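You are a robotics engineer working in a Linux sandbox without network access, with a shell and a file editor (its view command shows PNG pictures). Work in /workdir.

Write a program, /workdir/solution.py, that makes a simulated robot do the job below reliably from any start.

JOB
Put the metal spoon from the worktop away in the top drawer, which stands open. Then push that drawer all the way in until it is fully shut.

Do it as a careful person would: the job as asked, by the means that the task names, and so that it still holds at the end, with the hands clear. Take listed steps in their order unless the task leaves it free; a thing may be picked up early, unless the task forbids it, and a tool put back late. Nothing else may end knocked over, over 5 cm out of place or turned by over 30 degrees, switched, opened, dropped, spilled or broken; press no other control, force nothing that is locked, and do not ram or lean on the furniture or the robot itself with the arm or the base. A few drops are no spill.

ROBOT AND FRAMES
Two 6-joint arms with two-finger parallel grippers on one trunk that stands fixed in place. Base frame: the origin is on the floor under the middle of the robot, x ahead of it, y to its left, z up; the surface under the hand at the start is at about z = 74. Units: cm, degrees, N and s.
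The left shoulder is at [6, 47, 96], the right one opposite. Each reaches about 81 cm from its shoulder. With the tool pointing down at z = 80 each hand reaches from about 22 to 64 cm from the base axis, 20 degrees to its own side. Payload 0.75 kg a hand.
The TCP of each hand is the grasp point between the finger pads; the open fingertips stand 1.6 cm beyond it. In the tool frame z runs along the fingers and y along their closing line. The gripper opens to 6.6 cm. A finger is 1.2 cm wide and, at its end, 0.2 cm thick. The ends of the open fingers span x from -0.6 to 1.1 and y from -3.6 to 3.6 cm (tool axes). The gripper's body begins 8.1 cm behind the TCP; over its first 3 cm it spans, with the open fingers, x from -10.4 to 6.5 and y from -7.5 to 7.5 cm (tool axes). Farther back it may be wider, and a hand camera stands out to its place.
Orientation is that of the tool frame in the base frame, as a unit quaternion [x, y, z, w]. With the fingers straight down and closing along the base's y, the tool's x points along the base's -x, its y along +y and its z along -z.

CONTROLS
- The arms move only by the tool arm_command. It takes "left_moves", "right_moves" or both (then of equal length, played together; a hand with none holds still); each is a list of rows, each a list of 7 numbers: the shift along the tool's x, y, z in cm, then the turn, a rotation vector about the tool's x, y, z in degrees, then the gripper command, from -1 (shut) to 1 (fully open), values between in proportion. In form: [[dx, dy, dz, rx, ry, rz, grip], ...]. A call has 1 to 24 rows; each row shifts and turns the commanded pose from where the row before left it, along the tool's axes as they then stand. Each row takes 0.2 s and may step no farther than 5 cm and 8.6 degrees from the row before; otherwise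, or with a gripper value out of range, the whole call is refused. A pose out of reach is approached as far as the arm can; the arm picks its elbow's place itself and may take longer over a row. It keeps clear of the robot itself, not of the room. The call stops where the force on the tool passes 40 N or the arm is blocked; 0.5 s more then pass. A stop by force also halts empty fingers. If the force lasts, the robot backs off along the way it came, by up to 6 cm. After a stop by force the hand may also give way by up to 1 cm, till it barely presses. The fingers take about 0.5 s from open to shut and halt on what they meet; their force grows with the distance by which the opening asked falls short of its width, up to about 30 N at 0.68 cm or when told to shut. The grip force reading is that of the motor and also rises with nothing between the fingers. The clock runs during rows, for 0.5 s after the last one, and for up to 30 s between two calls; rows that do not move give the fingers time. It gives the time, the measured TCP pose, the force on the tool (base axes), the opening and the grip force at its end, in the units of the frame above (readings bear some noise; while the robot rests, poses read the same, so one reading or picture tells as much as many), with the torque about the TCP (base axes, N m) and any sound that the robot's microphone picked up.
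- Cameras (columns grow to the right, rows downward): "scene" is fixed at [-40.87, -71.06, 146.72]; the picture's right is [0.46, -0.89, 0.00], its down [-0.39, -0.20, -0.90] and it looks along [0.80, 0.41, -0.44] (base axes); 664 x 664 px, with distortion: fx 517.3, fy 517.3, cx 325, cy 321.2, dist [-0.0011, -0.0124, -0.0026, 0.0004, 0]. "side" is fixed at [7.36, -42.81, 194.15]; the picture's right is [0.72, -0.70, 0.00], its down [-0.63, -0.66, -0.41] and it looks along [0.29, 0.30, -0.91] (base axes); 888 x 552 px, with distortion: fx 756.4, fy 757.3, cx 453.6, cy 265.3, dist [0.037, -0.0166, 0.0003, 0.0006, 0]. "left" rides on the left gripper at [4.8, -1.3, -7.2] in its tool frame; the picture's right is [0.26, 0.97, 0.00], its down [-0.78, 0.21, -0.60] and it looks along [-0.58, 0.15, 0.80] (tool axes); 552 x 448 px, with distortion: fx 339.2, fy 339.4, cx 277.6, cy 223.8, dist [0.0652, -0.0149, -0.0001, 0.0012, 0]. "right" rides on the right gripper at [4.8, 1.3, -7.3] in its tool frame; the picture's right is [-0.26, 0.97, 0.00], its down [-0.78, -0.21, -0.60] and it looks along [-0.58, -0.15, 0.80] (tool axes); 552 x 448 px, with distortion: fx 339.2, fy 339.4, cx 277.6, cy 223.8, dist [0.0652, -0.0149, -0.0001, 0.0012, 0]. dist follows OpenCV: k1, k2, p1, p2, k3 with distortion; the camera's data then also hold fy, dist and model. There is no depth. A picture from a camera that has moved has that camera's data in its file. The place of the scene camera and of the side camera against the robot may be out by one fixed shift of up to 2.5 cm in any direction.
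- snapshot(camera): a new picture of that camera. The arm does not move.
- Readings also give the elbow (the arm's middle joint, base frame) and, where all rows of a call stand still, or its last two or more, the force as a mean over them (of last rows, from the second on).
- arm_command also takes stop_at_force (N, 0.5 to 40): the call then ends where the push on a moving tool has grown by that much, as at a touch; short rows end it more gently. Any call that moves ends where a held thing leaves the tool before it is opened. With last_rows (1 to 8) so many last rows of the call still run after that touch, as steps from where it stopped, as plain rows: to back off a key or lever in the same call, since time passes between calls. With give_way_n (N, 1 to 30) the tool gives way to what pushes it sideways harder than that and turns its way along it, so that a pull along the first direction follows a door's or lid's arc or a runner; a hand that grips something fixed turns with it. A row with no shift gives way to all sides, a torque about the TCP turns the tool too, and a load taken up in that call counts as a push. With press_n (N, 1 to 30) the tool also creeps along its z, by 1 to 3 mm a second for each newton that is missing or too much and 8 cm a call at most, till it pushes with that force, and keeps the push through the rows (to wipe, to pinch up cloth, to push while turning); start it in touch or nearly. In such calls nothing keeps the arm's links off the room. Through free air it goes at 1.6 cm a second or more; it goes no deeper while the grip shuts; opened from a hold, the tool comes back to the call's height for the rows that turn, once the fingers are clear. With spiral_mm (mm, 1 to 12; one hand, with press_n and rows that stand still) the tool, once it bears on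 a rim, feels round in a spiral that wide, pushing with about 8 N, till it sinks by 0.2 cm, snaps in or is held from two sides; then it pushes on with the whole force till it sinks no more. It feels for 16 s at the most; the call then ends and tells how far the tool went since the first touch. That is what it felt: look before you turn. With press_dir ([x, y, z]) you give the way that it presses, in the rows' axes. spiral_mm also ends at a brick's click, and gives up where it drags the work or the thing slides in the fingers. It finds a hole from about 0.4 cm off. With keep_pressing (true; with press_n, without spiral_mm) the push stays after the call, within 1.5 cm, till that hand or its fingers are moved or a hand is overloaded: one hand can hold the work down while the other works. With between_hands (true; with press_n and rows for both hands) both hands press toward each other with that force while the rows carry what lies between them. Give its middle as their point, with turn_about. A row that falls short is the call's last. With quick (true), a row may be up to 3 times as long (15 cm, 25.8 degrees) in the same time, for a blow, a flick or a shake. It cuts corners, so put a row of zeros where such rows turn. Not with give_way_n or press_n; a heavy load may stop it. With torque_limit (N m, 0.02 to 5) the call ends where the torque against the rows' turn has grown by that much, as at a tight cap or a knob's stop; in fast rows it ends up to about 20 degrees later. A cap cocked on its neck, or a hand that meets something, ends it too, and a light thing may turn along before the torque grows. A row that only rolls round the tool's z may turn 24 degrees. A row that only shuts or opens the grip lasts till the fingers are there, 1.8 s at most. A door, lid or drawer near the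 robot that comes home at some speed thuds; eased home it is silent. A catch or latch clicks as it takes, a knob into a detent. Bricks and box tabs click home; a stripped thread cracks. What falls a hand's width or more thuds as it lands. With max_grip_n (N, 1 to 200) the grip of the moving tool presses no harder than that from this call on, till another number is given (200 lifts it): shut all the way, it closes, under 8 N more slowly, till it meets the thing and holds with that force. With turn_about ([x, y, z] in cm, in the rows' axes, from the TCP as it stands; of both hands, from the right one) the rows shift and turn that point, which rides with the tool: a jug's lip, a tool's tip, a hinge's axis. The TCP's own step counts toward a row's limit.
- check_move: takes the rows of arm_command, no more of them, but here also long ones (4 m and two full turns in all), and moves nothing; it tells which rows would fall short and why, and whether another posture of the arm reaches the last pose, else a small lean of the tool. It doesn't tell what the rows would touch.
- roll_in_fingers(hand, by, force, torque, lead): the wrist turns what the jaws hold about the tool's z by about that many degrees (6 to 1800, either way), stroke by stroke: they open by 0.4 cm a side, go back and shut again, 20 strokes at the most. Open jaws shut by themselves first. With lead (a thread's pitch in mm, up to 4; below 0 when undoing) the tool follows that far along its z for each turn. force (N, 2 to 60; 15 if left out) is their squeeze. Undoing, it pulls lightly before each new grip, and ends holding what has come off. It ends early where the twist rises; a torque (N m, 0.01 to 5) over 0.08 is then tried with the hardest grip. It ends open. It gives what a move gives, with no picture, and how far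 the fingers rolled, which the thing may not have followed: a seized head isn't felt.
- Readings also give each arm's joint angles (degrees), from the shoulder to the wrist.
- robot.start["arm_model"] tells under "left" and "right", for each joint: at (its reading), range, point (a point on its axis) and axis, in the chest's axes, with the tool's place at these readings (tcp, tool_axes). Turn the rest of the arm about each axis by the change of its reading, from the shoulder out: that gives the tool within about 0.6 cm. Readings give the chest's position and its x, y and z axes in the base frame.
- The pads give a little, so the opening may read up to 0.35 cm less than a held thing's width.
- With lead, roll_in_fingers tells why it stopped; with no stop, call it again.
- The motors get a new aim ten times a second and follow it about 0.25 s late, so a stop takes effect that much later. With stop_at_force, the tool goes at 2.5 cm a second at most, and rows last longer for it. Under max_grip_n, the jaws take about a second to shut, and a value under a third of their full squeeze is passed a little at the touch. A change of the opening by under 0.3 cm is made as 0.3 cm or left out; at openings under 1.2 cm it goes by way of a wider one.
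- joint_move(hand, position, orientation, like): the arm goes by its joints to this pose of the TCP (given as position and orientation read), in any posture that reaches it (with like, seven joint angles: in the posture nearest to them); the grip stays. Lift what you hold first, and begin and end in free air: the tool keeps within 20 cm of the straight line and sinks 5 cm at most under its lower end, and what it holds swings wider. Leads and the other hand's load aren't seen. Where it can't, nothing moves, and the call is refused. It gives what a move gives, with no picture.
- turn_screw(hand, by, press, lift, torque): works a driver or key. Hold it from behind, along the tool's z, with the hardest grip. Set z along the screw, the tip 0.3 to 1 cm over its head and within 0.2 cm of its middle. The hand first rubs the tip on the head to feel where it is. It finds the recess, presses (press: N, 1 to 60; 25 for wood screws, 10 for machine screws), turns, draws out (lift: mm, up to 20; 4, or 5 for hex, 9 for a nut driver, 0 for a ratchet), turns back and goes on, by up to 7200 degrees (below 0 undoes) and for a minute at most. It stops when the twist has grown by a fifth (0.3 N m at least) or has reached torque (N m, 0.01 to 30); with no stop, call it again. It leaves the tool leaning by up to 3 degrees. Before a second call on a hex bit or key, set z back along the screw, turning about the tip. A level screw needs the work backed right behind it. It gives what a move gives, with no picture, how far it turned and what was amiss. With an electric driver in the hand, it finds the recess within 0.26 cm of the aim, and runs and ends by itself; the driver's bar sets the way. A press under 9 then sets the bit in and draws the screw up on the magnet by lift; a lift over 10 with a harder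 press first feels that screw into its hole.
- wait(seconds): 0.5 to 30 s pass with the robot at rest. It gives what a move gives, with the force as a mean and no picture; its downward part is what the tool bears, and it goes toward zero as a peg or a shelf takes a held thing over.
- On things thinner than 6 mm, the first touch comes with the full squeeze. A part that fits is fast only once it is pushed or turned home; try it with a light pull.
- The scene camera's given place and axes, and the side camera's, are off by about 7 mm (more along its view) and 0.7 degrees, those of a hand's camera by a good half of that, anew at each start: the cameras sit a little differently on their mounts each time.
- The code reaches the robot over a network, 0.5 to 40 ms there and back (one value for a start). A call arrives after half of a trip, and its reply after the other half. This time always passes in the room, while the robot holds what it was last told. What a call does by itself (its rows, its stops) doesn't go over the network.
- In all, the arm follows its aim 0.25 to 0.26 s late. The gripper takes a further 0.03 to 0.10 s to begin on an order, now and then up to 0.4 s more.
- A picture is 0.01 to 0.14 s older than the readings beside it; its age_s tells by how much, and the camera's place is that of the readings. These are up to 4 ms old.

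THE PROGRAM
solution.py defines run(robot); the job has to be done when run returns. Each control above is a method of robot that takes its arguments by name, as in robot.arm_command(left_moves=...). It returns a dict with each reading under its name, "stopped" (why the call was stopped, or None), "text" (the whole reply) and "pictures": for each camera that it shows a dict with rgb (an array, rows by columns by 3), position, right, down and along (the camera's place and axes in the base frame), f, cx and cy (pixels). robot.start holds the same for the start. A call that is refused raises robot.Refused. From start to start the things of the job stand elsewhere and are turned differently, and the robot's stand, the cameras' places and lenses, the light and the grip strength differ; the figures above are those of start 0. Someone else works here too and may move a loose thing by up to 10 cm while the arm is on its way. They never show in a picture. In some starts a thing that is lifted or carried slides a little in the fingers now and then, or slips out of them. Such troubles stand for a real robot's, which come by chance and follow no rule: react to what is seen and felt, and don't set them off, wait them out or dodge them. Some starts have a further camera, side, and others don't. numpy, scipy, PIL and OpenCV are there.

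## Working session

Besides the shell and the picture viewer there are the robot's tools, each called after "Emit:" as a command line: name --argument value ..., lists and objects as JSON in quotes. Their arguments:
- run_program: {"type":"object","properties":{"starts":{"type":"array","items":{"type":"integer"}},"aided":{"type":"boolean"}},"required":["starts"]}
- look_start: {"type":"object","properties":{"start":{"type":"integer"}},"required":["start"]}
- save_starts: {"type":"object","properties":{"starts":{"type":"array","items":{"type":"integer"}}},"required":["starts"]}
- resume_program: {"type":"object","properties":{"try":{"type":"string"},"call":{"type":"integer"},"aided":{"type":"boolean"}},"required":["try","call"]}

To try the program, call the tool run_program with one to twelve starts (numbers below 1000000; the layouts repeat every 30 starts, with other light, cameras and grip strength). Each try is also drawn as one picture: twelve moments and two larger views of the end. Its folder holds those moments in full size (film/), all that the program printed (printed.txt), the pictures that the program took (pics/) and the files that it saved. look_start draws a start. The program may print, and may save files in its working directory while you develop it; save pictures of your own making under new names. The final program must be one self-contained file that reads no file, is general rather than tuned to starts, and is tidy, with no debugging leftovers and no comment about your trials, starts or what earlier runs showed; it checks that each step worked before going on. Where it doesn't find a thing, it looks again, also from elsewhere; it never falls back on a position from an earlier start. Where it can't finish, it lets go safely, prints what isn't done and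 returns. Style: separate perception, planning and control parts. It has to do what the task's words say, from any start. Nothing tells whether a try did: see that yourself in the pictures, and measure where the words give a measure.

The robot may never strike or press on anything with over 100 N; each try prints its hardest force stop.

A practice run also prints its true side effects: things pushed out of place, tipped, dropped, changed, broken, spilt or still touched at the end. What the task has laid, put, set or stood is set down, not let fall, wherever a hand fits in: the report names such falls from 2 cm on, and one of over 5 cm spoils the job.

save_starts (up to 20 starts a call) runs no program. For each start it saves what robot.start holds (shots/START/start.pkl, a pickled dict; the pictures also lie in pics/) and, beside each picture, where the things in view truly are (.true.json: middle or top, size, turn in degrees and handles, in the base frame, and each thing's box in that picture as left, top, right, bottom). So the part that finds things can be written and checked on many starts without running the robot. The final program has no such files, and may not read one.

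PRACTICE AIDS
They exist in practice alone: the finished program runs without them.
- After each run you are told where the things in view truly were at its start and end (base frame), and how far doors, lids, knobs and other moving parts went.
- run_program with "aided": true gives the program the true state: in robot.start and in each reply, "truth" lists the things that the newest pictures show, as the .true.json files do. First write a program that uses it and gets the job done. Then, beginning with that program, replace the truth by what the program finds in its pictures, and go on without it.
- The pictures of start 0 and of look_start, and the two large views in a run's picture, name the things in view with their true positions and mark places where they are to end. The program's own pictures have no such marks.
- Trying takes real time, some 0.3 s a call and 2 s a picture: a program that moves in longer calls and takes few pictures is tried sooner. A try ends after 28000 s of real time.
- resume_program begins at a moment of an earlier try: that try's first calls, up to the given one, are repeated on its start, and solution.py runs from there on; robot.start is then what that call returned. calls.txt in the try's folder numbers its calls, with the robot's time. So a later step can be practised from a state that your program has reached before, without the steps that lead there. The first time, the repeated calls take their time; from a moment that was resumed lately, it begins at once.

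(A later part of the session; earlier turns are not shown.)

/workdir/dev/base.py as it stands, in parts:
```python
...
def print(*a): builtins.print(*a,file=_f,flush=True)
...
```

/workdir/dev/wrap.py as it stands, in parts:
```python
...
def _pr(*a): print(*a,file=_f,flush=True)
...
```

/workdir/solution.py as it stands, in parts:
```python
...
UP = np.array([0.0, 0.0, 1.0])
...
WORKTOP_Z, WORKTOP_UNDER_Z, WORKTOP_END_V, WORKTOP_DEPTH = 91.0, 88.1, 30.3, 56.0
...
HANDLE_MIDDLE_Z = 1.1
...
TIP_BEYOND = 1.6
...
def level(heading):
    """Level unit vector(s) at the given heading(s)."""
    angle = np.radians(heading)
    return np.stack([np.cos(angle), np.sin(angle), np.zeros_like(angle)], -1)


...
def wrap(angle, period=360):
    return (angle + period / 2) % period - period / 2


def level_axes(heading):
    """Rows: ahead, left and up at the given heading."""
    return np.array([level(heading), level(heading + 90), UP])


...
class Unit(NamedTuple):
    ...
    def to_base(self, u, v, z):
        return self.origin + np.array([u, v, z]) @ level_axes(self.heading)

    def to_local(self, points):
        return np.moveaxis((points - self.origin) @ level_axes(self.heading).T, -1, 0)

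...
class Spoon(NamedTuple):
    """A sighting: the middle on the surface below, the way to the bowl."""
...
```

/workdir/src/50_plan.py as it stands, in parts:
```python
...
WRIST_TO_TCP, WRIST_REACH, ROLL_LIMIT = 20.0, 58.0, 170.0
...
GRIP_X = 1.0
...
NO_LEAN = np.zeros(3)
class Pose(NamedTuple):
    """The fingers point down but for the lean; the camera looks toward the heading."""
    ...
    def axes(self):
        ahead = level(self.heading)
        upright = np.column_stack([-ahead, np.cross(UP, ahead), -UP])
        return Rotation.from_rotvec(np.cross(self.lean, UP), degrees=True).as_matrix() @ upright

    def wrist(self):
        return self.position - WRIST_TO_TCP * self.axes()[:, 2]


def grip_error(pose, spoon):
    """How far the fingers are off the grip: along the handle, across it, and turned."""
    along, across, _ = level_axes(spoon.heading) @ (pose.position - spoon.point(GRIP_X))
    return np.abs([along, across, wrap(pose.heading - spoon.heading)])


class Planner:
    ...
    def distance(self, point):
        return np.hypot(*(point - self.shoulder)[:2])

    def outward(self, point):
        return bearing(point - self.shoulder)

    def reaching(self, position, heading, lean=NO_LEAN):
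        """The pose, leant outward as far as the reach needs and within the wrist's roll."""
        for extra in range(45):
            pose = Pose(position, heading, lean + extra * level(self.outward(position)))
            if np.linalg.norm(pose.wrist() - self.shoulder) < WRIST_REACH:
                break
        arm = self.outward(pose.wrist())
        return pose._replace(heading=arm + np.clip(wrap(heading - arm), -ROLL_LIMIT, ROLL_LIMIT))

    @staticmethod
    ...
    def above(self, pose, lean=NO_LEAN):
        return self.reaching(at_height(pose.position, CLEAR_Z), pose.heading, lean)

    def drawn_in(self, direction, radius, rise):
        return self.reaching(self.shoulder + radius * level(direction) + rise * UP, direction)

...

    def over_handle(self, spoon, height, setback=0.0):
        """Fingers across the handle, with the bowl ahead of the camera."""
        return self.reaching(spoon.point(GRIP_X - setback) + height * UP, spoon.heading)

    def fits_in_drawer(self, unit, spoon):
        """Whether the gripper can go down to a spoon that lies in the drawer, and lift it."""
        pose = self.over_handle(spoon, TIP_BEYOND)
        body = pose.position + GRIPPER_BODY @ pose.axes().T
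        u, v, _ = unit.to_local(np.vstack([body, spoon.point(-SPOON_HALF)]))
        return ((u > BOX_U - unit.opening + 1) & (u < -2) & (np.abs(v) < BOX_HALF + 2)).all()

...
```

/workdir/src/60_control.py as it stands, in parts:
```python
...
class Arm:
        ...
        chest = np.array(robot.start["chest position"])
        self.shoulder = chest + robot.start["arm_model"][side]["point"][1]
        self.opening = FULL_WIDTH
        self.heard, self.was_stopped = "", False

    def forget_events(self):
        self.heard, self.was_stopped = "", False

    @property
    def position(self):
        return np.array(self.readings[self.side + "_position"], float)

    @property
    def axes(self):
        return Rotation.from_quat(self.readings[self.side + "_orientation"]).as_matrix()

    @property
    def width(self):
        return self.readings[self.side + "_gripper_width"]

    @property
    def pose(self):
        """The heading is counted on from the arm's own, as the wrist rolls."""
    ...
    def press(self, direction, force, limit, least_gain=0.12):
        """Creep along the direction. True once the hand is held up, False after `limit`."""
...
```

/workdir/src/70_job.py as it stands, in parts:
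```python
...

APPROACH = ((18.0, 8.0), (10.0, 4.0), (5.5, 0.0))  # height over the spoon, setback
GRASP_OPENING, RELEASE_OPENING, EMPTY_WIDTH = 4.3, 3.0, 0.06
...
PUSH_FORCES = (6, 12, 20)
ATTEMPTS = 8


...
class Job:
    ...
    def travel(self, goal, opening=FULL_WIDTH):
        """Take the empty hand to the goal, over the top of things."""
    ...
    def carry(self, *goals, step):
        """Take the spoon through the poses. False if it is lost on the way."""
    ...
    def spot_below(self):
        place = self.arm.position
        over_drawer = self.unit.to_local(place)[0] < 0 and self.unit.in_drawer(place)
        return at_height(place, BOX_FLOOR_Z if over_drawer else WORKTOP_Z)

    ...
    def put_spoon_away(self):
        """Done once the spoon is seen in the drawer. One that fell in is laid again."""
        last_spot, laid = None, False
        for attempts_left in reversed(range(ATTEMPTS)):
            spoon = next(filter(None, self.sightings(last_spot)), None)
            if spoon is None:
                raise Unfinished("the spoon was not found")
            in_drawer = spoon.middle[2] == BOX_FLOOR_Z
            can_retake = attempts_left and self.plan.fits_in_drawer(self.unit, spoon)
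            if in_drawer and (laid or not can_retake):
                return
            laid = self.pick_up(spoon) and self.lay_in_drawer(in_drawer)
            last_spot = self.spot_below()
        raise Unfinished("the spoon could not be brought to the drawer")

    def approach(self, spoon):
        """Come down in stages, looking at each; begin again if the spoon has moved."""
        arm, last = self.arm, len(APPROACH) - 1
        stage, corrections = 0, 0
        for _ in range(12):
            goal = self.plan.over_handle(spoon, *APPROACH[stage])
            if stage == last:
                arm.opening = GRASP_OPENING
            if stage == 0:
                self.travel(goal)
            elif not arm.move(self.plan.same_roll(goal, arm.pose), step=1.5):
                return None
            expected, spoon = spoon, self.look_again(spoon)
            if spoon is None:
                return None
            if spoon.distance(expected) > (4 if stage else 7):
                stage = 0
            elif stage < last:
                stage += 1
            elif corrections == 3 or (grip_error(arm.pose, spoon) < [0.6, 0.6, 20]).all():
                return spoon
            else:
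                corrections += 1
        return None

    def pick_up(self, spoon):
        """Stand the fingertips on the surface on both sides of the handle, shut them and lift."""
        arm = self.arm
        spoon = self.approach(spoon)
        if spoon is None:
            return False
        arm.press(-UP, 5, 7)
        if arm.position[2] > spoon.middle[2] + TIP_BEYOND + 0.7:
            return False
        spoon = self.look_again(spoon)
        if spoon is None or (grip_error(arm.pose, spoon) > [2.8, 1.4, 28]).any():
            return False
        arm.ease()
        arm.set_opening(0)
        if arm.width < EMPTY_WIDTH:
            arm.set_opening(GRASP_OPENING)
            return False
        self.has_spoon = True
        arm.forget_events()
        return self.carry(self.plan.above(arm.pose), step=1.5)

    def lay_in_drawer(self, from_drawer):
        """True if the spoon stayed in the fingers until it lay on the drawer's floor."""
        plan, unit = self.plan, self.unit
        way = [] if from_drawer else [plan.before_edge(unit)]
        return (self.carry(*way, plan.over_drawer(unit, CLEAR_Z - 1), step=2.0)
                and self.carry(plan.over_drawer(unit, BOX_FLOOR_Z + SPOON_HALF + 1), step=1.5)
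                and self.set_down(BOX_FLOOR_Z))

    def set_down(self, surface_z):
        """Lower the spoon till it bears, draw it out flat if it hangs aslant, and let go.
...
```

```bash
cd /workdir && cp -r src dev/src_013 && python - <<'E'
import re
def sub(f,a,b):
    s=open(f).read(); assert s.count(a)==1,(f,a); open(f,'w').write(s.replace(a,b))
P='src/50_plan.py'; J='src/70_job.py'
sub(P,'''    def wrist(self):
        return self.position - WRIST_TO_TCP * self.axes()[:, 2]
''','''    def behind(self, distance):
        """The point so far back along the line of the fingers."""
        return self.position - distance * self.axes()[:, 2]

    def aim(self, z):
        """Where the line of the fingers meets this height."""
        return self.behind((self.position[2] - z) / self.axes()[2, 2])
''')
sub(P,'''    along, across, _ = level_axes(spoon.heading) @ (pose.position - spoon.point(GRIP_X))
''','''    miss = pose.aim(spoon.middle[2] + HANDLE_MIDDLE_Z) - spoon.point(GRIP_X)
    along, across, _ = level_axes(spoon.heading) @ miss
''')
sub(P,'''    def reaching(self, position, heading, lean=NO_LEAN):
        """The pose, leant outward as far as the reach needs and within the wrist's roll."""
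        for extra in range(45):
            pose = Pose(position, heading, lean + extra * level(self.outward(position)))
            if np.linalg.norm(pose.wrist() - self.shoulder) < WRIST_REACH:
                break
        arm = self.outward(pose.wrist())
        return pose._replace(heading=arm + np.clip(wrap(heading - arm), -ROLL_LIMIT, ROLL_LIMIT))
''','''    def reaching(self, point, heading, lean=NO_LEAN, standoff=0.0):
        """Fingers aimed at the point: leant outward as the reach needs, within the wrist's roll."""
        for extra in range(45):
            pose = Pose(point, heading, lean + extra * level(self.outward(point)))
            wrist = pose.behind(standoff + WRIST_TO_TCP)
            if np.linalg.norm(wrist - self.shoulder) < WRIST_REACH:
                break
        arm = self.outward(wrist)
        roll = np.clip(wrap(heading - arm), -ROLL_LIMIT, ROLL_LIMIT)
        return Pose(pose.behind(standoff), arm + roll, pose.lean)
''')
sub(P,'''    def over_handle(self, spoon, height, setback=0.0):
        """Fingers across the handle, with the bowl ahead of the camera."""
        return self.reaching(spoon.point(GRIP_X - setback) + height * UP, spoon.heading)
''','''    def over_handle(self, spoon, standoff=0.0, setback=0.0, slant=0.0):
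        """Fingers across the handle and aimed at it, so the camera sees the bowl between them."""
        point = spoon.point(GRIP_X - setback) + HANDLE_MIDDLE_Z * UP
        return self.reaching(point, spoon.heading, slant * level(spoon.heading + 90), standoff)
''')
sub(P,"pose = self.over_handle(spoon, TIP_BEYOND)","pose = self.over_handle(spoon)")
sub(J,"APPROACH = ((18.0, 8.0), (10.0, 4.0), (5.5, 0.0))  # height over the spoon, setback",
      "APPROACH = ((17.0, 8.0), (9.0, 4.0), (4.4, 0.0))  # standoff from the handle, setback\nSLANTS = (0, 0, 15, -15) * 2  # of the looks on the way down, attempt by attempt")
sub(J,"ATTEMPTS = 8\n","")
sub(J,'''        for attempts_left in reversed(range(ATTEMPTS)):
''','''        for attempt, slant in enumerate(SLANTS, 1):
''')
sub(J,"can_retake = attempts_left and","can_retake = attempt < len(SLANTS) and")
sub(J,'''            laid = self.pick_up(spoon) and self.lay_in_drawer(in_drawer)
            last_spot = self.spot_below()
''','''            lifted = self.pick_up(spoon, slant)
            laid = lifted and self.lay_in_drawer(in_drawer)
            last_spot = self.spot_below() if lifted else spoon.middle
''')
sub(J,"def approach(self, spoon):","def approach(self, spoon, slant):")
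sub(J,"self.plan.over_handle(spoon, *APPROACH[stage])","self.plan.over_handle(spoon, *APPROACH[stage], slant if stage < last else 0)")
sub(J,"def pick_up(self, spoon):","def pick_up(self, spoon, slant):")
sub(J,"spoon = self.approach(spoon)","spoon = self.approach(spoon, slant)")
sub(J,'''        arm.press(-UP, 5, 7)
        if arm.position[2] > spoon.middle[2] + TIP_BEYOND + 0.7:
''','''        arm.press(arm.axes[:, 2], 5, 7)
        if arm.lowest_tip > spoon.middle[2] + 0.7:
''')
sub('src/60_control.py','''    @property
    def pose(self):''','''    @property
    def lowest_tip(self):
        _, across, along = self.axes[2]
        return self.position[2] + TIP_BEYOND * along - abs(across) * self.width / 2

    @property
    def pose(self):''')
E
cat > dev/x_far.py <<'E'

# ---- dev experiment: the robot itself first lays the spoon at awkward places
def _target(job,rng):
    U=job.unit
    for _ in range(20000):
        kind=rng.choice(_KINDS)
        for _ in range(3000):
            if kind=='near': u,v,h=rng.uniform(3.5,6),rng.uniform(-51,-42),U.heading+rng.choice([90,-90])+rng.uniform(-15,15)
            else: u,v,h=rng.uniform(3,26),rng.uniform(-38,-7),rng.uniform(-180,180)
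            sp=Spoon(U.to_base(u,v,WORKTOP_Z),h,1); d=job.plan.distance(sp.middle)
            pts=np.array([sp.point(x) for x in np.linspace(-9.5,9.5,11)]); uu,vv,_=U.to_local(pts)
            if uu.min()<0.5 or ((uu>7)&(vv<-38)).any() or d>64 or ((uu>10)&(vv>-8)).any(): continue
            tub=_T.get('tub of dish soap paste'); g=np.hypot(*(pts-tub['centre'])[:,:2].T) if tub else np.full(11,99.)
            if g.min()<8.7: continue
            if kind=='far' and d<min(57,job.plan.distance(U.to_base(17,-13,91))): continue
            if kind=='tub' and g[4:8].min()>9.7: continue
            _pr('TARGET',kind,sp.middle,round(h),'d',round(d,1),'tub',g.min().round(1)); return sp
_KINDS=['far']*4+['near','tub']
_put=Job.put_spoon_away
def _put2(job):
    rng=np.random.default_rng(int(job.start['pictures']['scene']['rgb'].sum())); lay=Job.lay_in_drawer; pick=Job.pick_up
    class Placed(Exception): pass
    n=[0]
    def count(s,*a): n[0]+=1; return pick(s,*a)
    def place(s,_):
        print(f'picked after {n[0]} attempt(s), w={s.arm.width}, tilt={_T["spoon"]["tilt"]}',end='; '); n[0]=0
        if s.left==0: return lay(s,False)
        sp=_target(s,rng); goal=s.plan.over_handle(sp); print(f'next d={s.plan.distance(sp.middle):.0f} roll={wrap(sp.heading-s.plan.outward(sp.middle)):.0f}')
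        s.carry(s.plan.above(goal),step=2.0) and s.set_down(WORKTOP_Z)
        s.travel(s.plan.drawn_in(45,34,23)); _pr('PLACED'); raise Placed
    Job.lay_in_drawer=place; Job.pick_up=count
    try:
        for job.left in (3,2,1,0):
            with contextlib.suppress(Placed): _put(job)
    finally: Job.lay_in_drawer=lay; Job.pick_up=pick
Job.put_spoon_away=_put2
E
./build.sh "" dev/x_far.py && grep -n "wrist()" solution.py
```

```text
1030 solution.py
```

Emit:
run_program --starts '[3009,3031,3045,3046,3047,3048,3050,3054,3058,3033,3034,3049]' --aided true

```text
start 3009: the program ran to its end; ended at 253 s after 132 calls; force stops 0; side effects: none; picture: runs/014_start3009/film.png
truly, at the start (base frame, cm): spoon middle [58.1, -33.5, 91.9], turned 96.0 degrees; top sink unit drawer inside top [61.9, -11.8, 76.8], turned -135.0 degrees; top sink unit drawer middle [57.2, -7.1, 78.7], slid to 32.0 (shut 0.0, open 47.5); tub of dish soap paste middle [67.0, -51.7, 92.7], turned -135.0 degrees
truly, at the end (base frame, cm): spoon middle [71.1, -30.6, 77.7], turned 46.0 degrees; top sink unit drawer middle [79.9, -29.7, 78.7], slid to -0.0 (shut 0.0, open 47.5)
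truly, parts that move: top sink unit drawer slides from 0 (shut) to 475 (open) mm: 320 at the start, -0 to 320 on the way, -0 at the end; second sink unit drawer slides from 0 (shut) to 475 (open) mm: 0 at the start, 0 to 0 on the way, 0 at the end; third sink unit drawer slides from 0 (shut) to 475 (open) mm: 0 at the start, 0 to 0 on the way, 0 at the end
picked after 1 attempt(s), w=0.35, tilt=7; next d=60 roll=18
picked after 1 attempt(s), w=0.42, tilt=12; next d=58 roll=136
picked after 1 attempt(s), w=0.53, tilt=3; next d=62 roll=-166
picked after 1 attempt(s), w=0.62, tilt=18; The spoon lies in the top drawer, and the drawer is shut.

start 3031: the program ran to its end; ended at 312 s after 160 calls; force stops 0; side effects: none; picture: runs/014_start3031/film.png
truly, at the start (base frame, cm): spoon middle [48.6, -36.1, 91.9], turned -168.0 degrees; top sink unit drawer inside top [61.9, -11.8, 76.8], turned -135.0 degrees; top sink unit drawer middle [57.2, -7.1, 78.7], slid to 32.0 (shut 0.0, open 47.5)
truly, at the end (base frame, cm): spoon middle [68.7, -33.3, 77.7], turned 43.0 degrees; top sink unit drawer middle [79.9, -29.7, 78.7], slid to -0.0 (shut 0.0, open 47.5)
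truly, parts that move: top sink unit drawer slides from 0 (shut) to 475 (open) mm: 320 at the start, 0 to 320.7 on the way, -0 at the end; second sink unit drawer slides from 0 (shut) to 475 (open) mm: 0 at the start, 0 to 0 on the way, 0 at the end; third sink unit drawer slides from 0 (shut) to 475 (open) mm: 0 at the start, 0 to 0 on the way, 0 at the end
picked after 2 attempt(s), w=0.27, tilt=14; next d=61 roll=-167
picked after 1 attempt(s), w=0.12, tilt=96; next d=60 roll=-12
picked after 1 attempt(s), w=0.33, tilt=19; next d=28 roll=-129
picked after 1 attempt(s), w=0.3, tilt=13; The spoon lies in the top drawer, and the drawer is shut.

start 3045: the program ran to its end; ended at 255 s after 144 calls; force stops 0; side effects: none; picture: runs/014_start3045/film.png
truly, at the start (base frame, cm): spoon middle [52.0, -36.3, 91.9], turned -22.0 degrees; top sink unit drawer inside top [61.9, -11.8, 76.8], turned -135.0 degrees; top sink unit drawer middle [57.2, -7.1, 78.7], slid to 32.0 (shut 0.0, open 47.5); tub of dish soap paste middle [68.3, -45.7, 92.7], turned -135.0 degrees
truly, at the end (base frame, cm): spoon middle [68.6, -32.8, 77.7], turned 46.0 degrees; top sink unit drawer middle [79.9, -29.7, 78.7], slid to -0.0 (shut 0.0, open 47.5)
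truly, parts that move: top sink unit drawer slides from 0 (shut) to 475 (open) mm: 320 at the start, -0 to 320 on the way, -0 at the end; second sink unit drawer slides from 0 (shut) to 475 (open) mm: 0 at the start, 0 to 0 on the way, 0 at the end; tap spout turns from 0 (shut) to 60 (open) degrees: 0 at the start, 0 to 0 on the way, 0 at the end; third sink unit drawer slides from 0 (shut) to 475 (open) mm: 0 at the start, 0 to 0 on the way, 0 at the end
picked after 1 attempt(s), w=0.36, tilt=19; next d=24 roll=64
picked after 1 attempt(s), w=0.39, tilt=6; next d=58 roll=-123
picked after 1 attempt(s), w=0.34, tilt=18; next d=28 roll=59
picked after 1 attempt(s), w=0.31, tilt=23; The spoon lies in the top drawer, and the drawer is shut.

start 3046: the program ran to its end; ended at 279 s after 149 calls; force stops 0; side effects: none; picture: runs/014_start3046/film.png
truly, at the start (base frame, cm): spoon middle [54.8, -38.5, 91.9], turned -114.0 degrees; top sink unit drawer inside top [61.9, -11.8, 76.8], turned -135.0 degrees; top sink unit drawer middle [57.2, -7.1, 78.7], slid to 32.0 (shut 0.0, open 47.5); tap spout middle [47.9, -93.5, 118.2], turned to 0.0 degrees (shut 0.0, open 60.0); tap lever middle [49.2, -103.2, 98.2], turned to 0.0 degrees (shut 0.0, open 40.0)
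truly, at the end (base frame, cm): spoon middle [68.9, -33.0, 77.7], turned 43.0 degrees; top sink unit drawer middle [79.9, -29.7, 78.7], slid to -0.0 (shut 0.0, open 47.5)
truly, parts that move: top sink unit drawer slides from 0 (shut) to 475 (open) mm: 320 at the start, 0 to 320 on the way, -0 at the end; tap spout turns from 0 (shut) to 60 (open) degrees: 0 at the start, 0 to 0 on the way, 0 at the end; tap lever turns from 0 (shut) to 40 (open) degrees: 0 at the start, 0 to 0 on the way, 0 at the end; second sink unit drawer slides from 0 (shut) to 475 (open) mm: 0 at the start, 0 to 0 on the way, 0 at the end; third sink unit drawer slides from 0 (shut) to 475 (open) mm: 0 at the start, 0 to 0 on the way, 0 at the end
picked after 2 attempt(s), w=0.29, tilt=15; next d=57 roll=66
picked after 1 attempt(s), w=0.46, tilt=10; next d=25 roll=-116
picked after 1 attempt(s), w=0.36, tilt=36; next d=61 roll=-49
picked after 1 attempt(s), w=0.34, tilt=20; The spoon lies in the top drawer, and the drawer is shut.

start 3047: the program ran to its end; ended at 235 s after 156 calls; force stops 0; side effects: none; picture: runs/014_start3047/film.png
truly, at the start (base frame, cm): spoon middle [50.6, -39.6, 91.9], turned 40.0 degrees; top sink unit drawer inside top [61.9, -11.8, 76.8], turned -135.0 degrees; top sink unit drawer middle [57.2, -7.1, 78.7], slid to 32.0 (shut 0.0, open 47.5); tub of dish soap paste middle [66.1, -43.5, 92.7], turned -135.0 degrees
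truly, at the end (base frame, cm): spoon middle [61.7, -23.3, 91.9], turned 53.0 degrees; top sink unit drawer inside top [61.9, -11.8, 76.8], turned -135.0 degrees; top sink unit drawer middle [57.2, -7.1, 78.7], slid to 32.0 (shut 0.0, open 47.5); oven glove middle [82.2, -21.2, 92.4], turned -130.0 degrees; tub of dish soap paste middle [66.1, -43.5, 92.7], turned -135.0 degrees; dish brush middle [92.6, -50.2, 93.0], turned -131.0 degrees
truly, parts that move: top sink unit drawer slides from 0 (shut) to 475 (open) mm: 320 at the start, 320 to 320 on the way, 320 at the end
picked after 2 attempt(s), w=0.28, tilt=19; next d=61 roll=30
Not done: put the spoon in the top drawer and shut the top drawer (the spoon could not be brought to the drawer).

start 3048: the program ran to its end; ended at 255 s after 139 calls; force stops 0; side effects: none; picture: runs/014_start3048/film.png
truly, at the start (base frame, cm): spoon middle [54.2, -43.9, 91.9], turned -102.0 degrees; top sink unit drawer inside top [61.9, -11.8, 76.8], turned -135.0 degrees; top sink unit drawer middle [57.2, -7.1, 78.7], slid to 32.0 (shut 0.0, open 47.5); tap spout middle [47.9, -93.5, 118.2], turned to 0.0 degrees (shut 0.0, open 60.0); tap lever middle [49.2, -103.2, 98.2], turned to 0.0 degrees (shut 0.0, open 40.0)
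truly, at the end (base frame, cm): spoon middle [69.8, -32.5, 77.7], turned 42.0 degrees; top sink unit drawer middle [79.9, -29.7, 78.7], slid to -0.0 (shut 0.0, open 47.5)
truly, parts that move: top sink unit drawer slides from 0 (shut) to 475 (open) mm: 320 at the start, -0 to 322.1 on the way, -0 at the end; tap spout turns from 0 (shut) to 60 (open) degrees: 0 at the start, 0 to 0 on the way, 0 at the end; tap lever turns from 0 (shut) to 40 (open) degrees: 0 at the start, 0 to 0 on the way, 0 at the end; second sink unit drawer slides from 0 (shut) to 475 (open) mm: 0 at the start, 0 to 0 on the way, 0 at the end; third sink unit drawer slides from 0 (shut) to 475 (open) mm: 0 at the start, 0 to 0 on the way, 0 at the end
picked after 1 attempt(s), w=0.28, tilt=1; next d=59 roll=-86
picked after 1 attempt(s), w=0.28, tilt=1; next d=58 roll=-104
picked after 1 attempt(s), w=0.32, tilt=12; next d=26 roll=65
picked after 1 attempt(s), w=0.28, tilt=13; The spoon lies in the top drawer, and the drawer is shut.

start 3050: the program ran to its end; ended at 296 s after 176 calls; force stops 0; side effects: none; picture: runs/014_start3050/film.png
truly, at the start (base frame, cm): spoon middle [46.8, -44.5, 91.9], turned 17.0 degrees; top sink unit drawer inside top [61.9, -11.8, 76.8], turned -135.0 degrees; top sink unit drawer middle [57.2, -7.1, 78.7], slid to 32.0 (shut 0.0, open 47.5)
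truly, at the end (base frame, cm): spoon middle [70.2, -31.4, 77.7], turned 67.0 degrees; top sink unit drawer middle [79.9, -29.7, 78.7], slid to -0.0 (shut 0.0, open 47.5)
truly, parts that move: top sink unit drawer slides from 0 (shut) to 475 (open) mm: 320 at the start, -0 to 320 on the way, -0 at the end; second sink unit drawer slides from 0 (shut) to 475 (open) mm: 0 at the start, 0 to 0 on the way, 0 at the end; third sink unit drawer slides from 0 (shut) to 475 (open) mm: 0 at the start, 0 to 0 on the way, 0 at the end
picked after 2 attempt(s), w=0.28, tilt=21; next d=60 roll=69
picked after 1 attempt(s), w=0.48, tilt=2; next d=58 roll=-127
picked after 2 attempt(s), w=0.52, tilt=174; next d=59 roll=-23
picked after 1 attempt(s), w=0.52, tilt=171; The spoon lies in the top drawer, and the drawer is shut.

start 3054: the program ran to its end; ended at 255 s after 140 calls; force stops 1, the hardest at 40 N; side effects: none; picture: runs/014_start3054/film.png
truly, at the start (base frame, cm): spoon middle [50.2, -34.8, 91.9], turned -91.0 degrees; top sink unit drawer inside top [61.9, -11.8, 76.8], turned -135.0 degrees; top sink unit drawer middle [57.2, -7.1, 78.7], slid to 32.0 (shut 0.0, open 47.5); tap spout middle [48.0, -93.5, 118.2], turned to 0.0 degrees (shut 0.0, open 60.0); tap lever middle [49.2, -103.2, 98.2], turned to 0.0 degrees (shut 0.0, open 40.0)
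truly, at the end (base frame, cm): spoon middle [68.6, -32.3, 77.7], turned 44.0 degrees; top sink unit drawer middle [79.9, -29.7, 78.7], slid to -0.0 (shut 0.0, open 47.5)
truly, parts that move: top sink unit drawer slides from 0 (shut) to 475 (open) mm: 320 at the start, 0 to 320 on the way, -0 at the end; tap spout turns from 0 (shut) to 60 (open) degrees: 0 at the start, 0 to 0 on the way, 0 at the end; tap lever turns from 0 (shut) to 40 (open) degrees: 0 at the start, 0 to 0 on the way, 0 at the end; second sink unit drawer slides from 0 (shut) to 475 (open) mm: 0 at the start, 0 to 0 on the way, 0 at the end; third sink unit drawer slides from 0 (shut) to 475 (open) mm: 0 at the start, 0 to 0 on the way, 0 at the end
picked after 1 attempt(s), w=0.29, tilt=3; next d=58 roll=19
picked after 1 attempt(s), w=0.34, tilt=3; next d=60 roll=-132
picked after 1 attempt(s), w=0.15, tilt=71; next d=28 roll=48
picked after 1 attempt(s), w=0.29, tilt=16; The spoon lies in the top drawer, and the drawer is shut.

start 3058: the program ran to its end; ended at 276 s after 154 calls; force stops 0; side effects: none; picture: runs/014_start3058/film.png
truly, at the start (base frame, cm): spoon middle [54.0, -35.2, 91.9], turned 121.0 degrees; top sink unit drawer inside top [61.9, -11.8, 76.8], turned -135.0 degrees; top sink unit drawer middle [57.2, -7.1, 78.7], slid to 32.0 (shut 0.0, open 47.5)
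truly, at the end (base frame, cm): spoon middle [69.7, -32.5, 77.7], turned 42.0 degrees; top sink unit drawer middle [79.9, -29.7, 78.7], slid to -0.0 (shut 0.0, open 47.5)
truly, parts that move: top sink unit drawer slides from 0 (shut) to 475 (open) mm: 320 at the start, 0 to 320 on the way, -0 at the end; second sink unit drawer slides from 0 (shut) to 475 (open) mm: 0 at the start, 0 to 0 on the way, 0 at the end; tap spout turns from 0 (shut) to 60 (open) degrees: 0 at the start, 0 to 0 on the way, 0 at the end; third sink unit drawer slides from 0 (shut) to 475 (open) mm: 0 at the start, 0 to 0 on the way, 0 at the end
picked after 1 attempt(s), w=0.39, tilt=5; next d=58 roll=-151
picked after 2 attempt(s), w=0.31, tilt=4; next d=58 roll=43
picked after 1 attempt(s), w=0.37, tilt=14; next d=25 roll=63
picked after 1 attempt(s), w=0.42, tilt=11; The spoon lies in the top drawer, and the drawer is shut.

start 3033: the program ran to its end; ended at 269 s after 139 calls; force stops 0; side effects: none; picture: runs/014_start3033/film.png
truly, at the start (base frame, cm): spoon middle [52.2, -36.3, 91.9], turned -133.0 degrees; top sink unit drawer inside top [58.4, -15.3, 76.8], turned -135.0 degrees; top sink unit drawer middle [53.7, -10.6, 78.7], slid to 32.0 (shut 0.0, open 47.5); tub of dish soap paste middle [64.6, -49.0, 92.7], turned -135.0 degrees
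truly, at the end (base frame, cm): spoon middle [64.6, -35.7, 77.7], turned 62.0 degrees; top sink unit drawer middle [76.3, -33.3, 78.7], slid to -0.0 (shut 0.0, open 47.5)
truly, parts that move: top sink unit drawer slides from 0 (shut) to 475 (open) mm: 320 at the start, 0 to 320 on the way, -0 at the end; second sink unit drawer slides from 0 (shut) to 475 (open) mm: 0 at the start, 0 to 0 on the way, 0 at the end; third sink unit drawer slides from 0 (shut) to 475 (open) mm: 0 at the start, 0 to 0 on the way, 0 at the end
picked after 1 attempt(s), w=0.28, tilt=14; next d=58 roll=134
picked after 1 attempt(s), w=0.28, tilt=3; next d=25 roll=-134
picked after 1 attempt(s), w=0.39, tilt=24; next d=59 roll=118
picked after 1 attempt(s), w=0.2, tilt=77; The spoon lies in the top drawer, and the drawer is shut.

start 3034: the program ran to its end; ended at 245 s after 137 calls; force stops 0; side effects: none; picture: runs/014_start3034/film.png
truly, at the start (base frame, cm): spoon middle [42.7, -46.5, 91.9], turned 10.0 degrees; top sink unit drawer inside top [58.4, -15.3, 76.8], turned -135.0 degrees; top sink unit drawer middle [53.7, -10.6, 78.7], slid to 32.0 (shut 0.0, open 47.5); tub of dish soap paste middle [62.7, -47.2, 92.7], turned -135.0 degrees; oven glove middle [78.7, -24.8, 92.4], turned -130.0 degrees
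truly, at the end (base frame, cm): spoon middle [63.2, -37.8, 77.7], turned 46.0 degrees; top sink unit drawer middle [76.3, -33.3, 78.7], slid to -0.0 (shut 0.0, open 47.5)
truly, parts that move: top sink unit drawer slides from 0 (shut) to 475 (open) mm: 320 at the start, -0 to 320 on the way, -0 at the end; second sink unit drawer slides from 0 (shut) to 475 (open) mm: 0 at the start, 0 to 0 on the way, 0 at the end; third sink unit drawer slides from 0 (shut) to 475 (open) mm: 0 at the start, 0 to 0 on the way, 0 at the end
picked after 1 attempt(s), w=0.31, tilt=5; next d=24 roll=60
picked after 1 attempt(s), w=0.37, tilt=21; next d=58 roll=-46
picked after 1 attempt(s), w=0.37, tilt=2; next d=48 roll=101
picked after 1 attempt(s), w=0.34, tilt=41; The spoon lies in the top drawer, and the drawer is shut.

start 3049: the program ran to its end; ended at 285 s after 161 calls; force stops 0; side effects: spoon tipped; picture: runs/014_start3049/film.png
truly, at the start (base frame, cm): spoon middle [33.2, -48.6, 91.9], turned 35.0 degrees; top sink unit drawer inside top [58.4, -15.3, 76.8], turned -135.0 degrees; top sink unit drawer middle [53.7, -10.6, 78.7], slid to 32.0 (shut 0.0, open 47.5); tub of dish soap paste middle [63.4, -55.4, 92.7], turned -135.0 degrees
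truly, at the end (base frame, cm): spoon middle [66.0, -36.4, 77.7], turned 45.0 degrees; top sink unit drawer middle [76.3, -33.3, 78.7], slid to -0.0 (shut 0.0, open 47.5)
truly, parts that move: top sink unit drawer slides from 0 (shut) to 475 (open) mm: 320 at the start, -0 to 320 on the way, -0 at the end; second sink unit drawer slides from 0 (shut) to 475 (open) mm: 0 at the start, 0 to 0 on the way, 0 at the end; spray bottle trigger turns from 0 (shut) to 20 (open) degrees: -0 at the start, -0 to -0 on the way, -0 at the end; third sink unit drawer slides from 0 (shut) to 475 (open) mm: 0 at the start, 0 to 0 on the way, 0 at the end
picked after 1 attempt(s), w=0.42, tilt=3; next d=56 roll=-128
picked after 1 attempt(s), w=0.33, tilt=4; next d=62 roll=-35
picked after 1 attempt(s), w=0.39, tilt=38; next d=57 roll=113
picked after 1 attempt(s), w=0.6, tilt=177; picked after 1 attempt(s), w=0.57, tilt=174; The spoon lies in the top drawer, and the drawer is shut.
```

```bash
cd /workdir/runs && awk '/PLACED/{f=1} f' 014_start3047/trace.txt | cut -c1-200 | head -60; echo; grep -n -B6 -A4 STOP 014_start3054/trace.txt | cut -c1-260
```

```text
PLACED
    [15] find_spoon [ 62.83 -22.37  91.  ] 53 score=0.70
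approach.travel.move         t=66.3 p=[54.39, -29.47, 110.07] h=53 ln=13 F=[-22.  -7. -12.] w=6.58 q7=-33 dr=32.0 sp=[61.7, -23.3, 91.9],53.0,14 
    [16] find_spoon [ 62.26 -24.1   91.  ] 50 score=0.62
pick_up.approach.move        t=68.9 p=[59.01, -27.2, 101.11] h=51 ln=12 F=[-16.  -7.  -2.] w=6.58 q7=-30 dr=32.0 sp=[61.7, -23.3, 91.9],53.0,14 
    [17] find_spoon [ 62.13 -23.65  91.  ] 50 score=0.69
pick_up.approach.move        t=71.3 p=[61.57, -23.39, 96.14] h=51 ln=17 F=[-20. -10.  -3.] w=4.28 q7=-27 dr=32.0 sp=[61.7, -23.3, 91.9],53.0,14 
    [18] find_spoon [ 62.25 -22.72  91.  ] 49 score=0.45
pick_up.approach.move        t=73.0 p=[61.84, -22.6, 96.29] h=50 ln=18 F=[-0. -0.  3.] w=4.28 q7=-25 dr=32.0 sp=[61.7, -23.3, 91.9],53.0,14 
    [19] find_spoon [ 62.31 -22.67  91.  ] 49 score=0.45
pick_up.press                t=75.9 p=[62.47, -22.28, 94.16] h=50 ln=18 F=[-16.  -8.   0.] w=4.28 q7=-25 dr=32.0 sp=[61.7, -23.3, 91.9],53.0,14 
pick_up.press                t=78.0 p=[63.21, -21.98, 93.06] h=50 ln=19 F=[-30. -15.   9.] w=4.3 q7=-26 dr=32.0 sp=[61.7, -23.3, 91.9],53.0,14 
pick_up.press                t=80.1 p=[63.52, -21.88, 93.08] h=50 ln=20 F=[-30. -14.  10.] w=4.3 q7=-26 dr=32.0 sp=[61.7, -23.3, 91.9],53.0,14 
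    [20] find_spoon None
travel.rise.move             t=82.5 p=[63.57, -21.76, 95.91] h=51 ln=24 F=[16.  5. -2.] w=4.28 q7=-25 dr=32.0 sp=[61.7, -23.3, 91.9],53.0,14 
look_at.travel.move          t=85.5 p=[39.62, -32.3, 118.12] h=24 ln=2 F=[ 2.  2. -7.] w=6.58 q7=-0 dr=32.0 sp=[61.7, -23.3, 91.9],53.0,14 
    [21] find_spoon [ 63.42 -25.    91.  ] 50 score=0.60
approach.travel.move         t=88.1 p=[54.66, -31.77, 110.34] h=51 ln=13 F=[-23.  -6. -12.] w=6.58 q7=-33 dr=32.0 sp=[61.7, -23.3, 91.9],53.0,14 
    [22] find_spoon [ 62.63 -24.06  91.  ] 50 score=0.64
pick_up.approach.move        t=90.9 p=[59.31, -27.16, 101.05] h=51 ln=12 F=[-26. -11.  -8.] w=6.58 q7=-30 dr=32.0 sp=[61.7, -23.3, 91.9],53.0,14 
    [23] find_spoon [ 62.05 -23.66  91.  ] 49 score=0.70
pick_up.approach.move        t=93.4 p=[61.85, -23.37, 96.61] h=51 ln=18 F=[6. 2. 6.] w=4.28 q7=-27 dr=32.0 sp=[61.7, -23.3, 91.9],53.0,14 
    [24] find_spoon [ 62.36 -22.53  91.  ] 49 score=0.42
pick_up.approach.move        t=94.9 p=[61.85, -22.42, 95.54] h=50 ln=18 F=[14.  6.  7.] w=4.28 q7=-25 dr=32.0 sp=[61.7, -23.3, 91.9],53.0,14 
    [25] find_spoon [ 61.99 -22.94  91.  ] 50 score=0.45
pick_up.press                t=97.8 p=[62.33, -22.11, 93.73] h=50 ln=19 F=[-16.  -8.  -1.] w=4.28 q7=-25 dr=32.0 sp=[61.7, -23.3, 91.9],53.0,14 
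pick_up.press                t=100.0 p=[62.89, -21.89, 93.09] h=50 ln=19 F=[-26. -13.   7.] w=4.3 q7=-25 dr=32.0 sp=[61.7, -23.3, 91.9],53.0,14 
pick_up.press                t=102.1 p=[63.1, -21.81, 93.11] h=50 ln=20 F=[-22. -10.  13.] w=4.3 q7=-25 dr=32.0 sp=[61.7, -23.3, 91.9],53.0,14 
    [26] find_spoon None
travel.rise.move             t=104.5 p=[63.32, -21.66, 95.8] h=51 ln=24 F=[ 3.  0. -7.] w=4.28 q7=-25 dr=32.0 sp=[61.7, -23.3, 91.9],53.0,14 
look_at.travel.move          t=107.5 p=[40.17, -33.75, 118.29] h=21 ln=1 F=[-0.  0. -8.] w=6.58 q7=0 dr=32.0 sp=[61.7, -23.3, 91.9],53.0,14 
    [27] find_spoon [ 63.42 -25.19  91.  ] 50 score=0.61
approach.travel.move         t=110.0 p=[56.05, -35.4, 109.86] h=49 ln=18 F=[-24.  -3. -11.] w=6.58 q7=-39 dr=32.0 sp=[61.7, -23.3, 91.9],53.0,14 
    [28] find_spoon [ 62.14 -24.68  91.  ] 50 score=0.63
pick_up.approach.move        t=112.9 p=[59.49, -29.54, 100.95] h=49 ln=18 F=[-26.  -7.  -6.] w=6.58 q7=-37 dr=32.0 sp=[61.7, -23.3, 91.9],53.0,14 
    [29] find_spoon [ 61.81 -24.19  91.  ] 50 score=0.63
pick_up.approach.move        t=115.7 p=[61.33, -23.94, 96.3] h=51 ln=16 F=[-23. -11.  -4.] w=4.28 q7=-27 dr=32.0 sp=[61.7, -23.3, 91.9],53.0,14 
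    [30] find_spoon [ 61.94 -23.05  91.  ] 49 score=0.48
pick_up.approach.move        t=117.2 p=[61.49, -22.96, 96.27] h=50 ln=17 F=[-27. -13.  -6.] w=4.28 q7=-26 dr=32.0 sp=[61.7, -23.3, 91.9],53.0,14 
    [31] find_spoon [ 62.27 -22.81  91.  ] 50 score=0.50
pick_up.press                t=120.1 p=[62.26, -22.53, 94.26] h=50 ln=17 F=[-6. -3.  3.] w=4.28 q7=-25 dr=32.0 sp=[61.7, -23.3, 91.9],53.0,14 
pick_up.press                t=122.2 p=[62.78, -22.31, 93.07] h=50 ln=18 F=[-28. -12.   8.] w=4.3 q7=-25 dr=32.0 sp=[61.7, -23.3, 91.9],53.0,14 
pick_up.press                t=124.4 p=[62.98, -22.22, 93.06] h=50 ln=18 F=[-20. -10.  12.] w=4.3 q7=-25 dr=32.0 sp=[61.7, -23.3, 91.9],53.0,14 
    [32] find_spoon None
travel.rise.move             t=126.8 p=[63.18, -22.08, 95.78] h=51 ln=22 F=[14.  5. -4.] w=4.28 q7=-25 dr=32.0 sp=[61.7, -23.3, 91.9],53.0,14 
look_at.travel.move          t=129.7 p=[40.23, -33.93, 118.15] h=21 ln=1 F=[  0.   2. -10.] w=6.58 q7=-0 dr=32.0 sp=[61.7, -23.3, 91.9],53.0,14 
    [33] find_spoon [ 63.15 -25.3   91.  ] 50 score=0.59
approach.travel.move         t=132.4 p=[53.75, -28.63, 110.11] h=50 ln=17 F=[-20. -11. -12.] w=6.58 q7=-26 dr=32.0 sp=[61.7, -23.3, 91.9],53.0,14 
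    [34] find_spoon [ 62.81 -23.98  91.  ] 51 score=0.63
pick_up.approach.move        t=135.1 p=[58.62, -25.22, 100.75] h=52 ln=18 F=[-25. -14.  -7.] w=6.58 q7=-24 dr=32.0 sp=[61.7, -23.3, 91.9],53.0,14 
    [35] find_spoon [ 61.99 -23.54  91.  ] 51 score=0.69
pick_up.approach.move        t=137.3 p=[61.69, -22.91, 96.88] h=52 ln=18 F=[3. 2. 7.] w=4.28 q7=-27 dr=32.0 sp=[61.7, -23.3, 91.9],53.0,14 
    [36] find_spoon [ 62.27 -22.75  91.  ] 50 score=0.46
pick_up.press                t=140.2 p=[62.38, -22.61, 94.52] h=52 ln=18 F=[0. 0. 6.] w=4.28 q7=-27 dr=32.0 sp=[61.7, -23.3, 91.9],53.0,14 
pick_up.press                t=142.4 p=[62.83, -22.45, 93.08] h=52 ln=18 F=[-27. -12.   6.] w=4.3 q7=-28 dr=32.0 sp=[61.7, -23.3, 91.9],53.0,14 
pick_up.press                t=144.5 p=[63.21, -22.32, 93.1] h=52 ln=19 F=[-13.  -6.  13.] w=4.3 q7=-28 dr=32.0 sp=[61.7, -23.3, 91.9],53.0,14 
    [37] find_spoon None
travel.rise.move             t=147.0 p=[63.46, -22.21, 96.19] h=53 ln=24 F=[31. 13.  4.] w=4.28 q7=-27 dr=32.0 sp=[61.7, -23.3, 91.9],53.0,14 
look_at.travel.move          t=149.9 p=[40.22, -34.12, 118.28] h=21 ln=1 F=[ 1.  0. -9.] w=6.58 q7=-1 dr=32.0 sp=[61.7, -23.3, 91.9],53.0,14 
    [38] find_spoon [ 63.66 -24.8   91.  ] 50 score=0.60

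74-    [20] find_spoon [ 62.32 -21.36  91.  ] -110 score=0.71
75-pick_up.press                t=128.6 p=[62.07, -22.39, 94.53] h=-108 ln=17 F=[7. 3. 8.] w=4.3 q7=133 dr=32.0 sp=[62.5, -20.8, 91.9],-111.0,17 
76-pick_up.press                t=130.7 p=[62.57, -22.21, 92.81] h=-108 ln=17 F=[-10.  -5.  10.] w=4.35 q7=133 dr=32.0 sp=[62.5, -20.8, 91.9],-111.0,17 
77-pick_up.press                t=132.8 p=[62.7, -22.18, 92.82] h=-108 ln=18 F=[-25. -12.  13.] w=4.41 q7=133 dr=32.0 sp=[62.5, -20.8, 91.9],-111.0,17 
78-    [21] find_spoon [ 62.27 -21.77  91.  ] -109 score=0.73
79-pick_up.ease                 t=134.5 p=[62.74, -22.15, 92.81] h=-108 ln=18 F=[-8. -3. 13.] w=4.39 q7=133 dr=32.0 sp=[62.5, -20.8, 91.9],-111.0,17 
80:pick_up.set_opening          t=135.3 p=[63.09, -22.4, 92.69] h=-108 ln=18 F=[ 1. -2. -0.] w=3.15 q7=133 dr=32.0 sp=[62.8, -20.8, 91.9],-128.0,3 STOP stopped in row 1 (right hand): the force on the tool passed its limit at 40 N (the readings are from after t
81-pick_up.carry.move           t=137.1 p=[62.84, -22.11, 98.44] h=-107 ln=23 F=[ 1.  0. -8.] w=0.15 q7=133 dr=32.0 sp=[63.0, -20.8, 98.3],-124.0,71  stops so far: 1, the hardest at 40 N
82-TARGET near [ 34.36 -46.59  91.  ] 49 d 28.4 tub 29.2
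83-carry.move                   t=142.4 p=[37.28, -43.87, 101.13] h=37 ln=4 F=[14.  2.  2.] w=0.15 q7=-33 dr=32.0 sp=[36.7, -44.6, 100.3],24.0,83  stops so far: 1, the hardest at 40 N
84-carry.move                   t=143.3 p=[35.29, -45.71, 101.22] h=49 ln=3 F=[14.  1.  3.] w=0.15 q7=-48 dr=32.0 sp=[34.9, -46.6, 100.4],37.0,84  stops so far: 1, the hardest at 40 N
```

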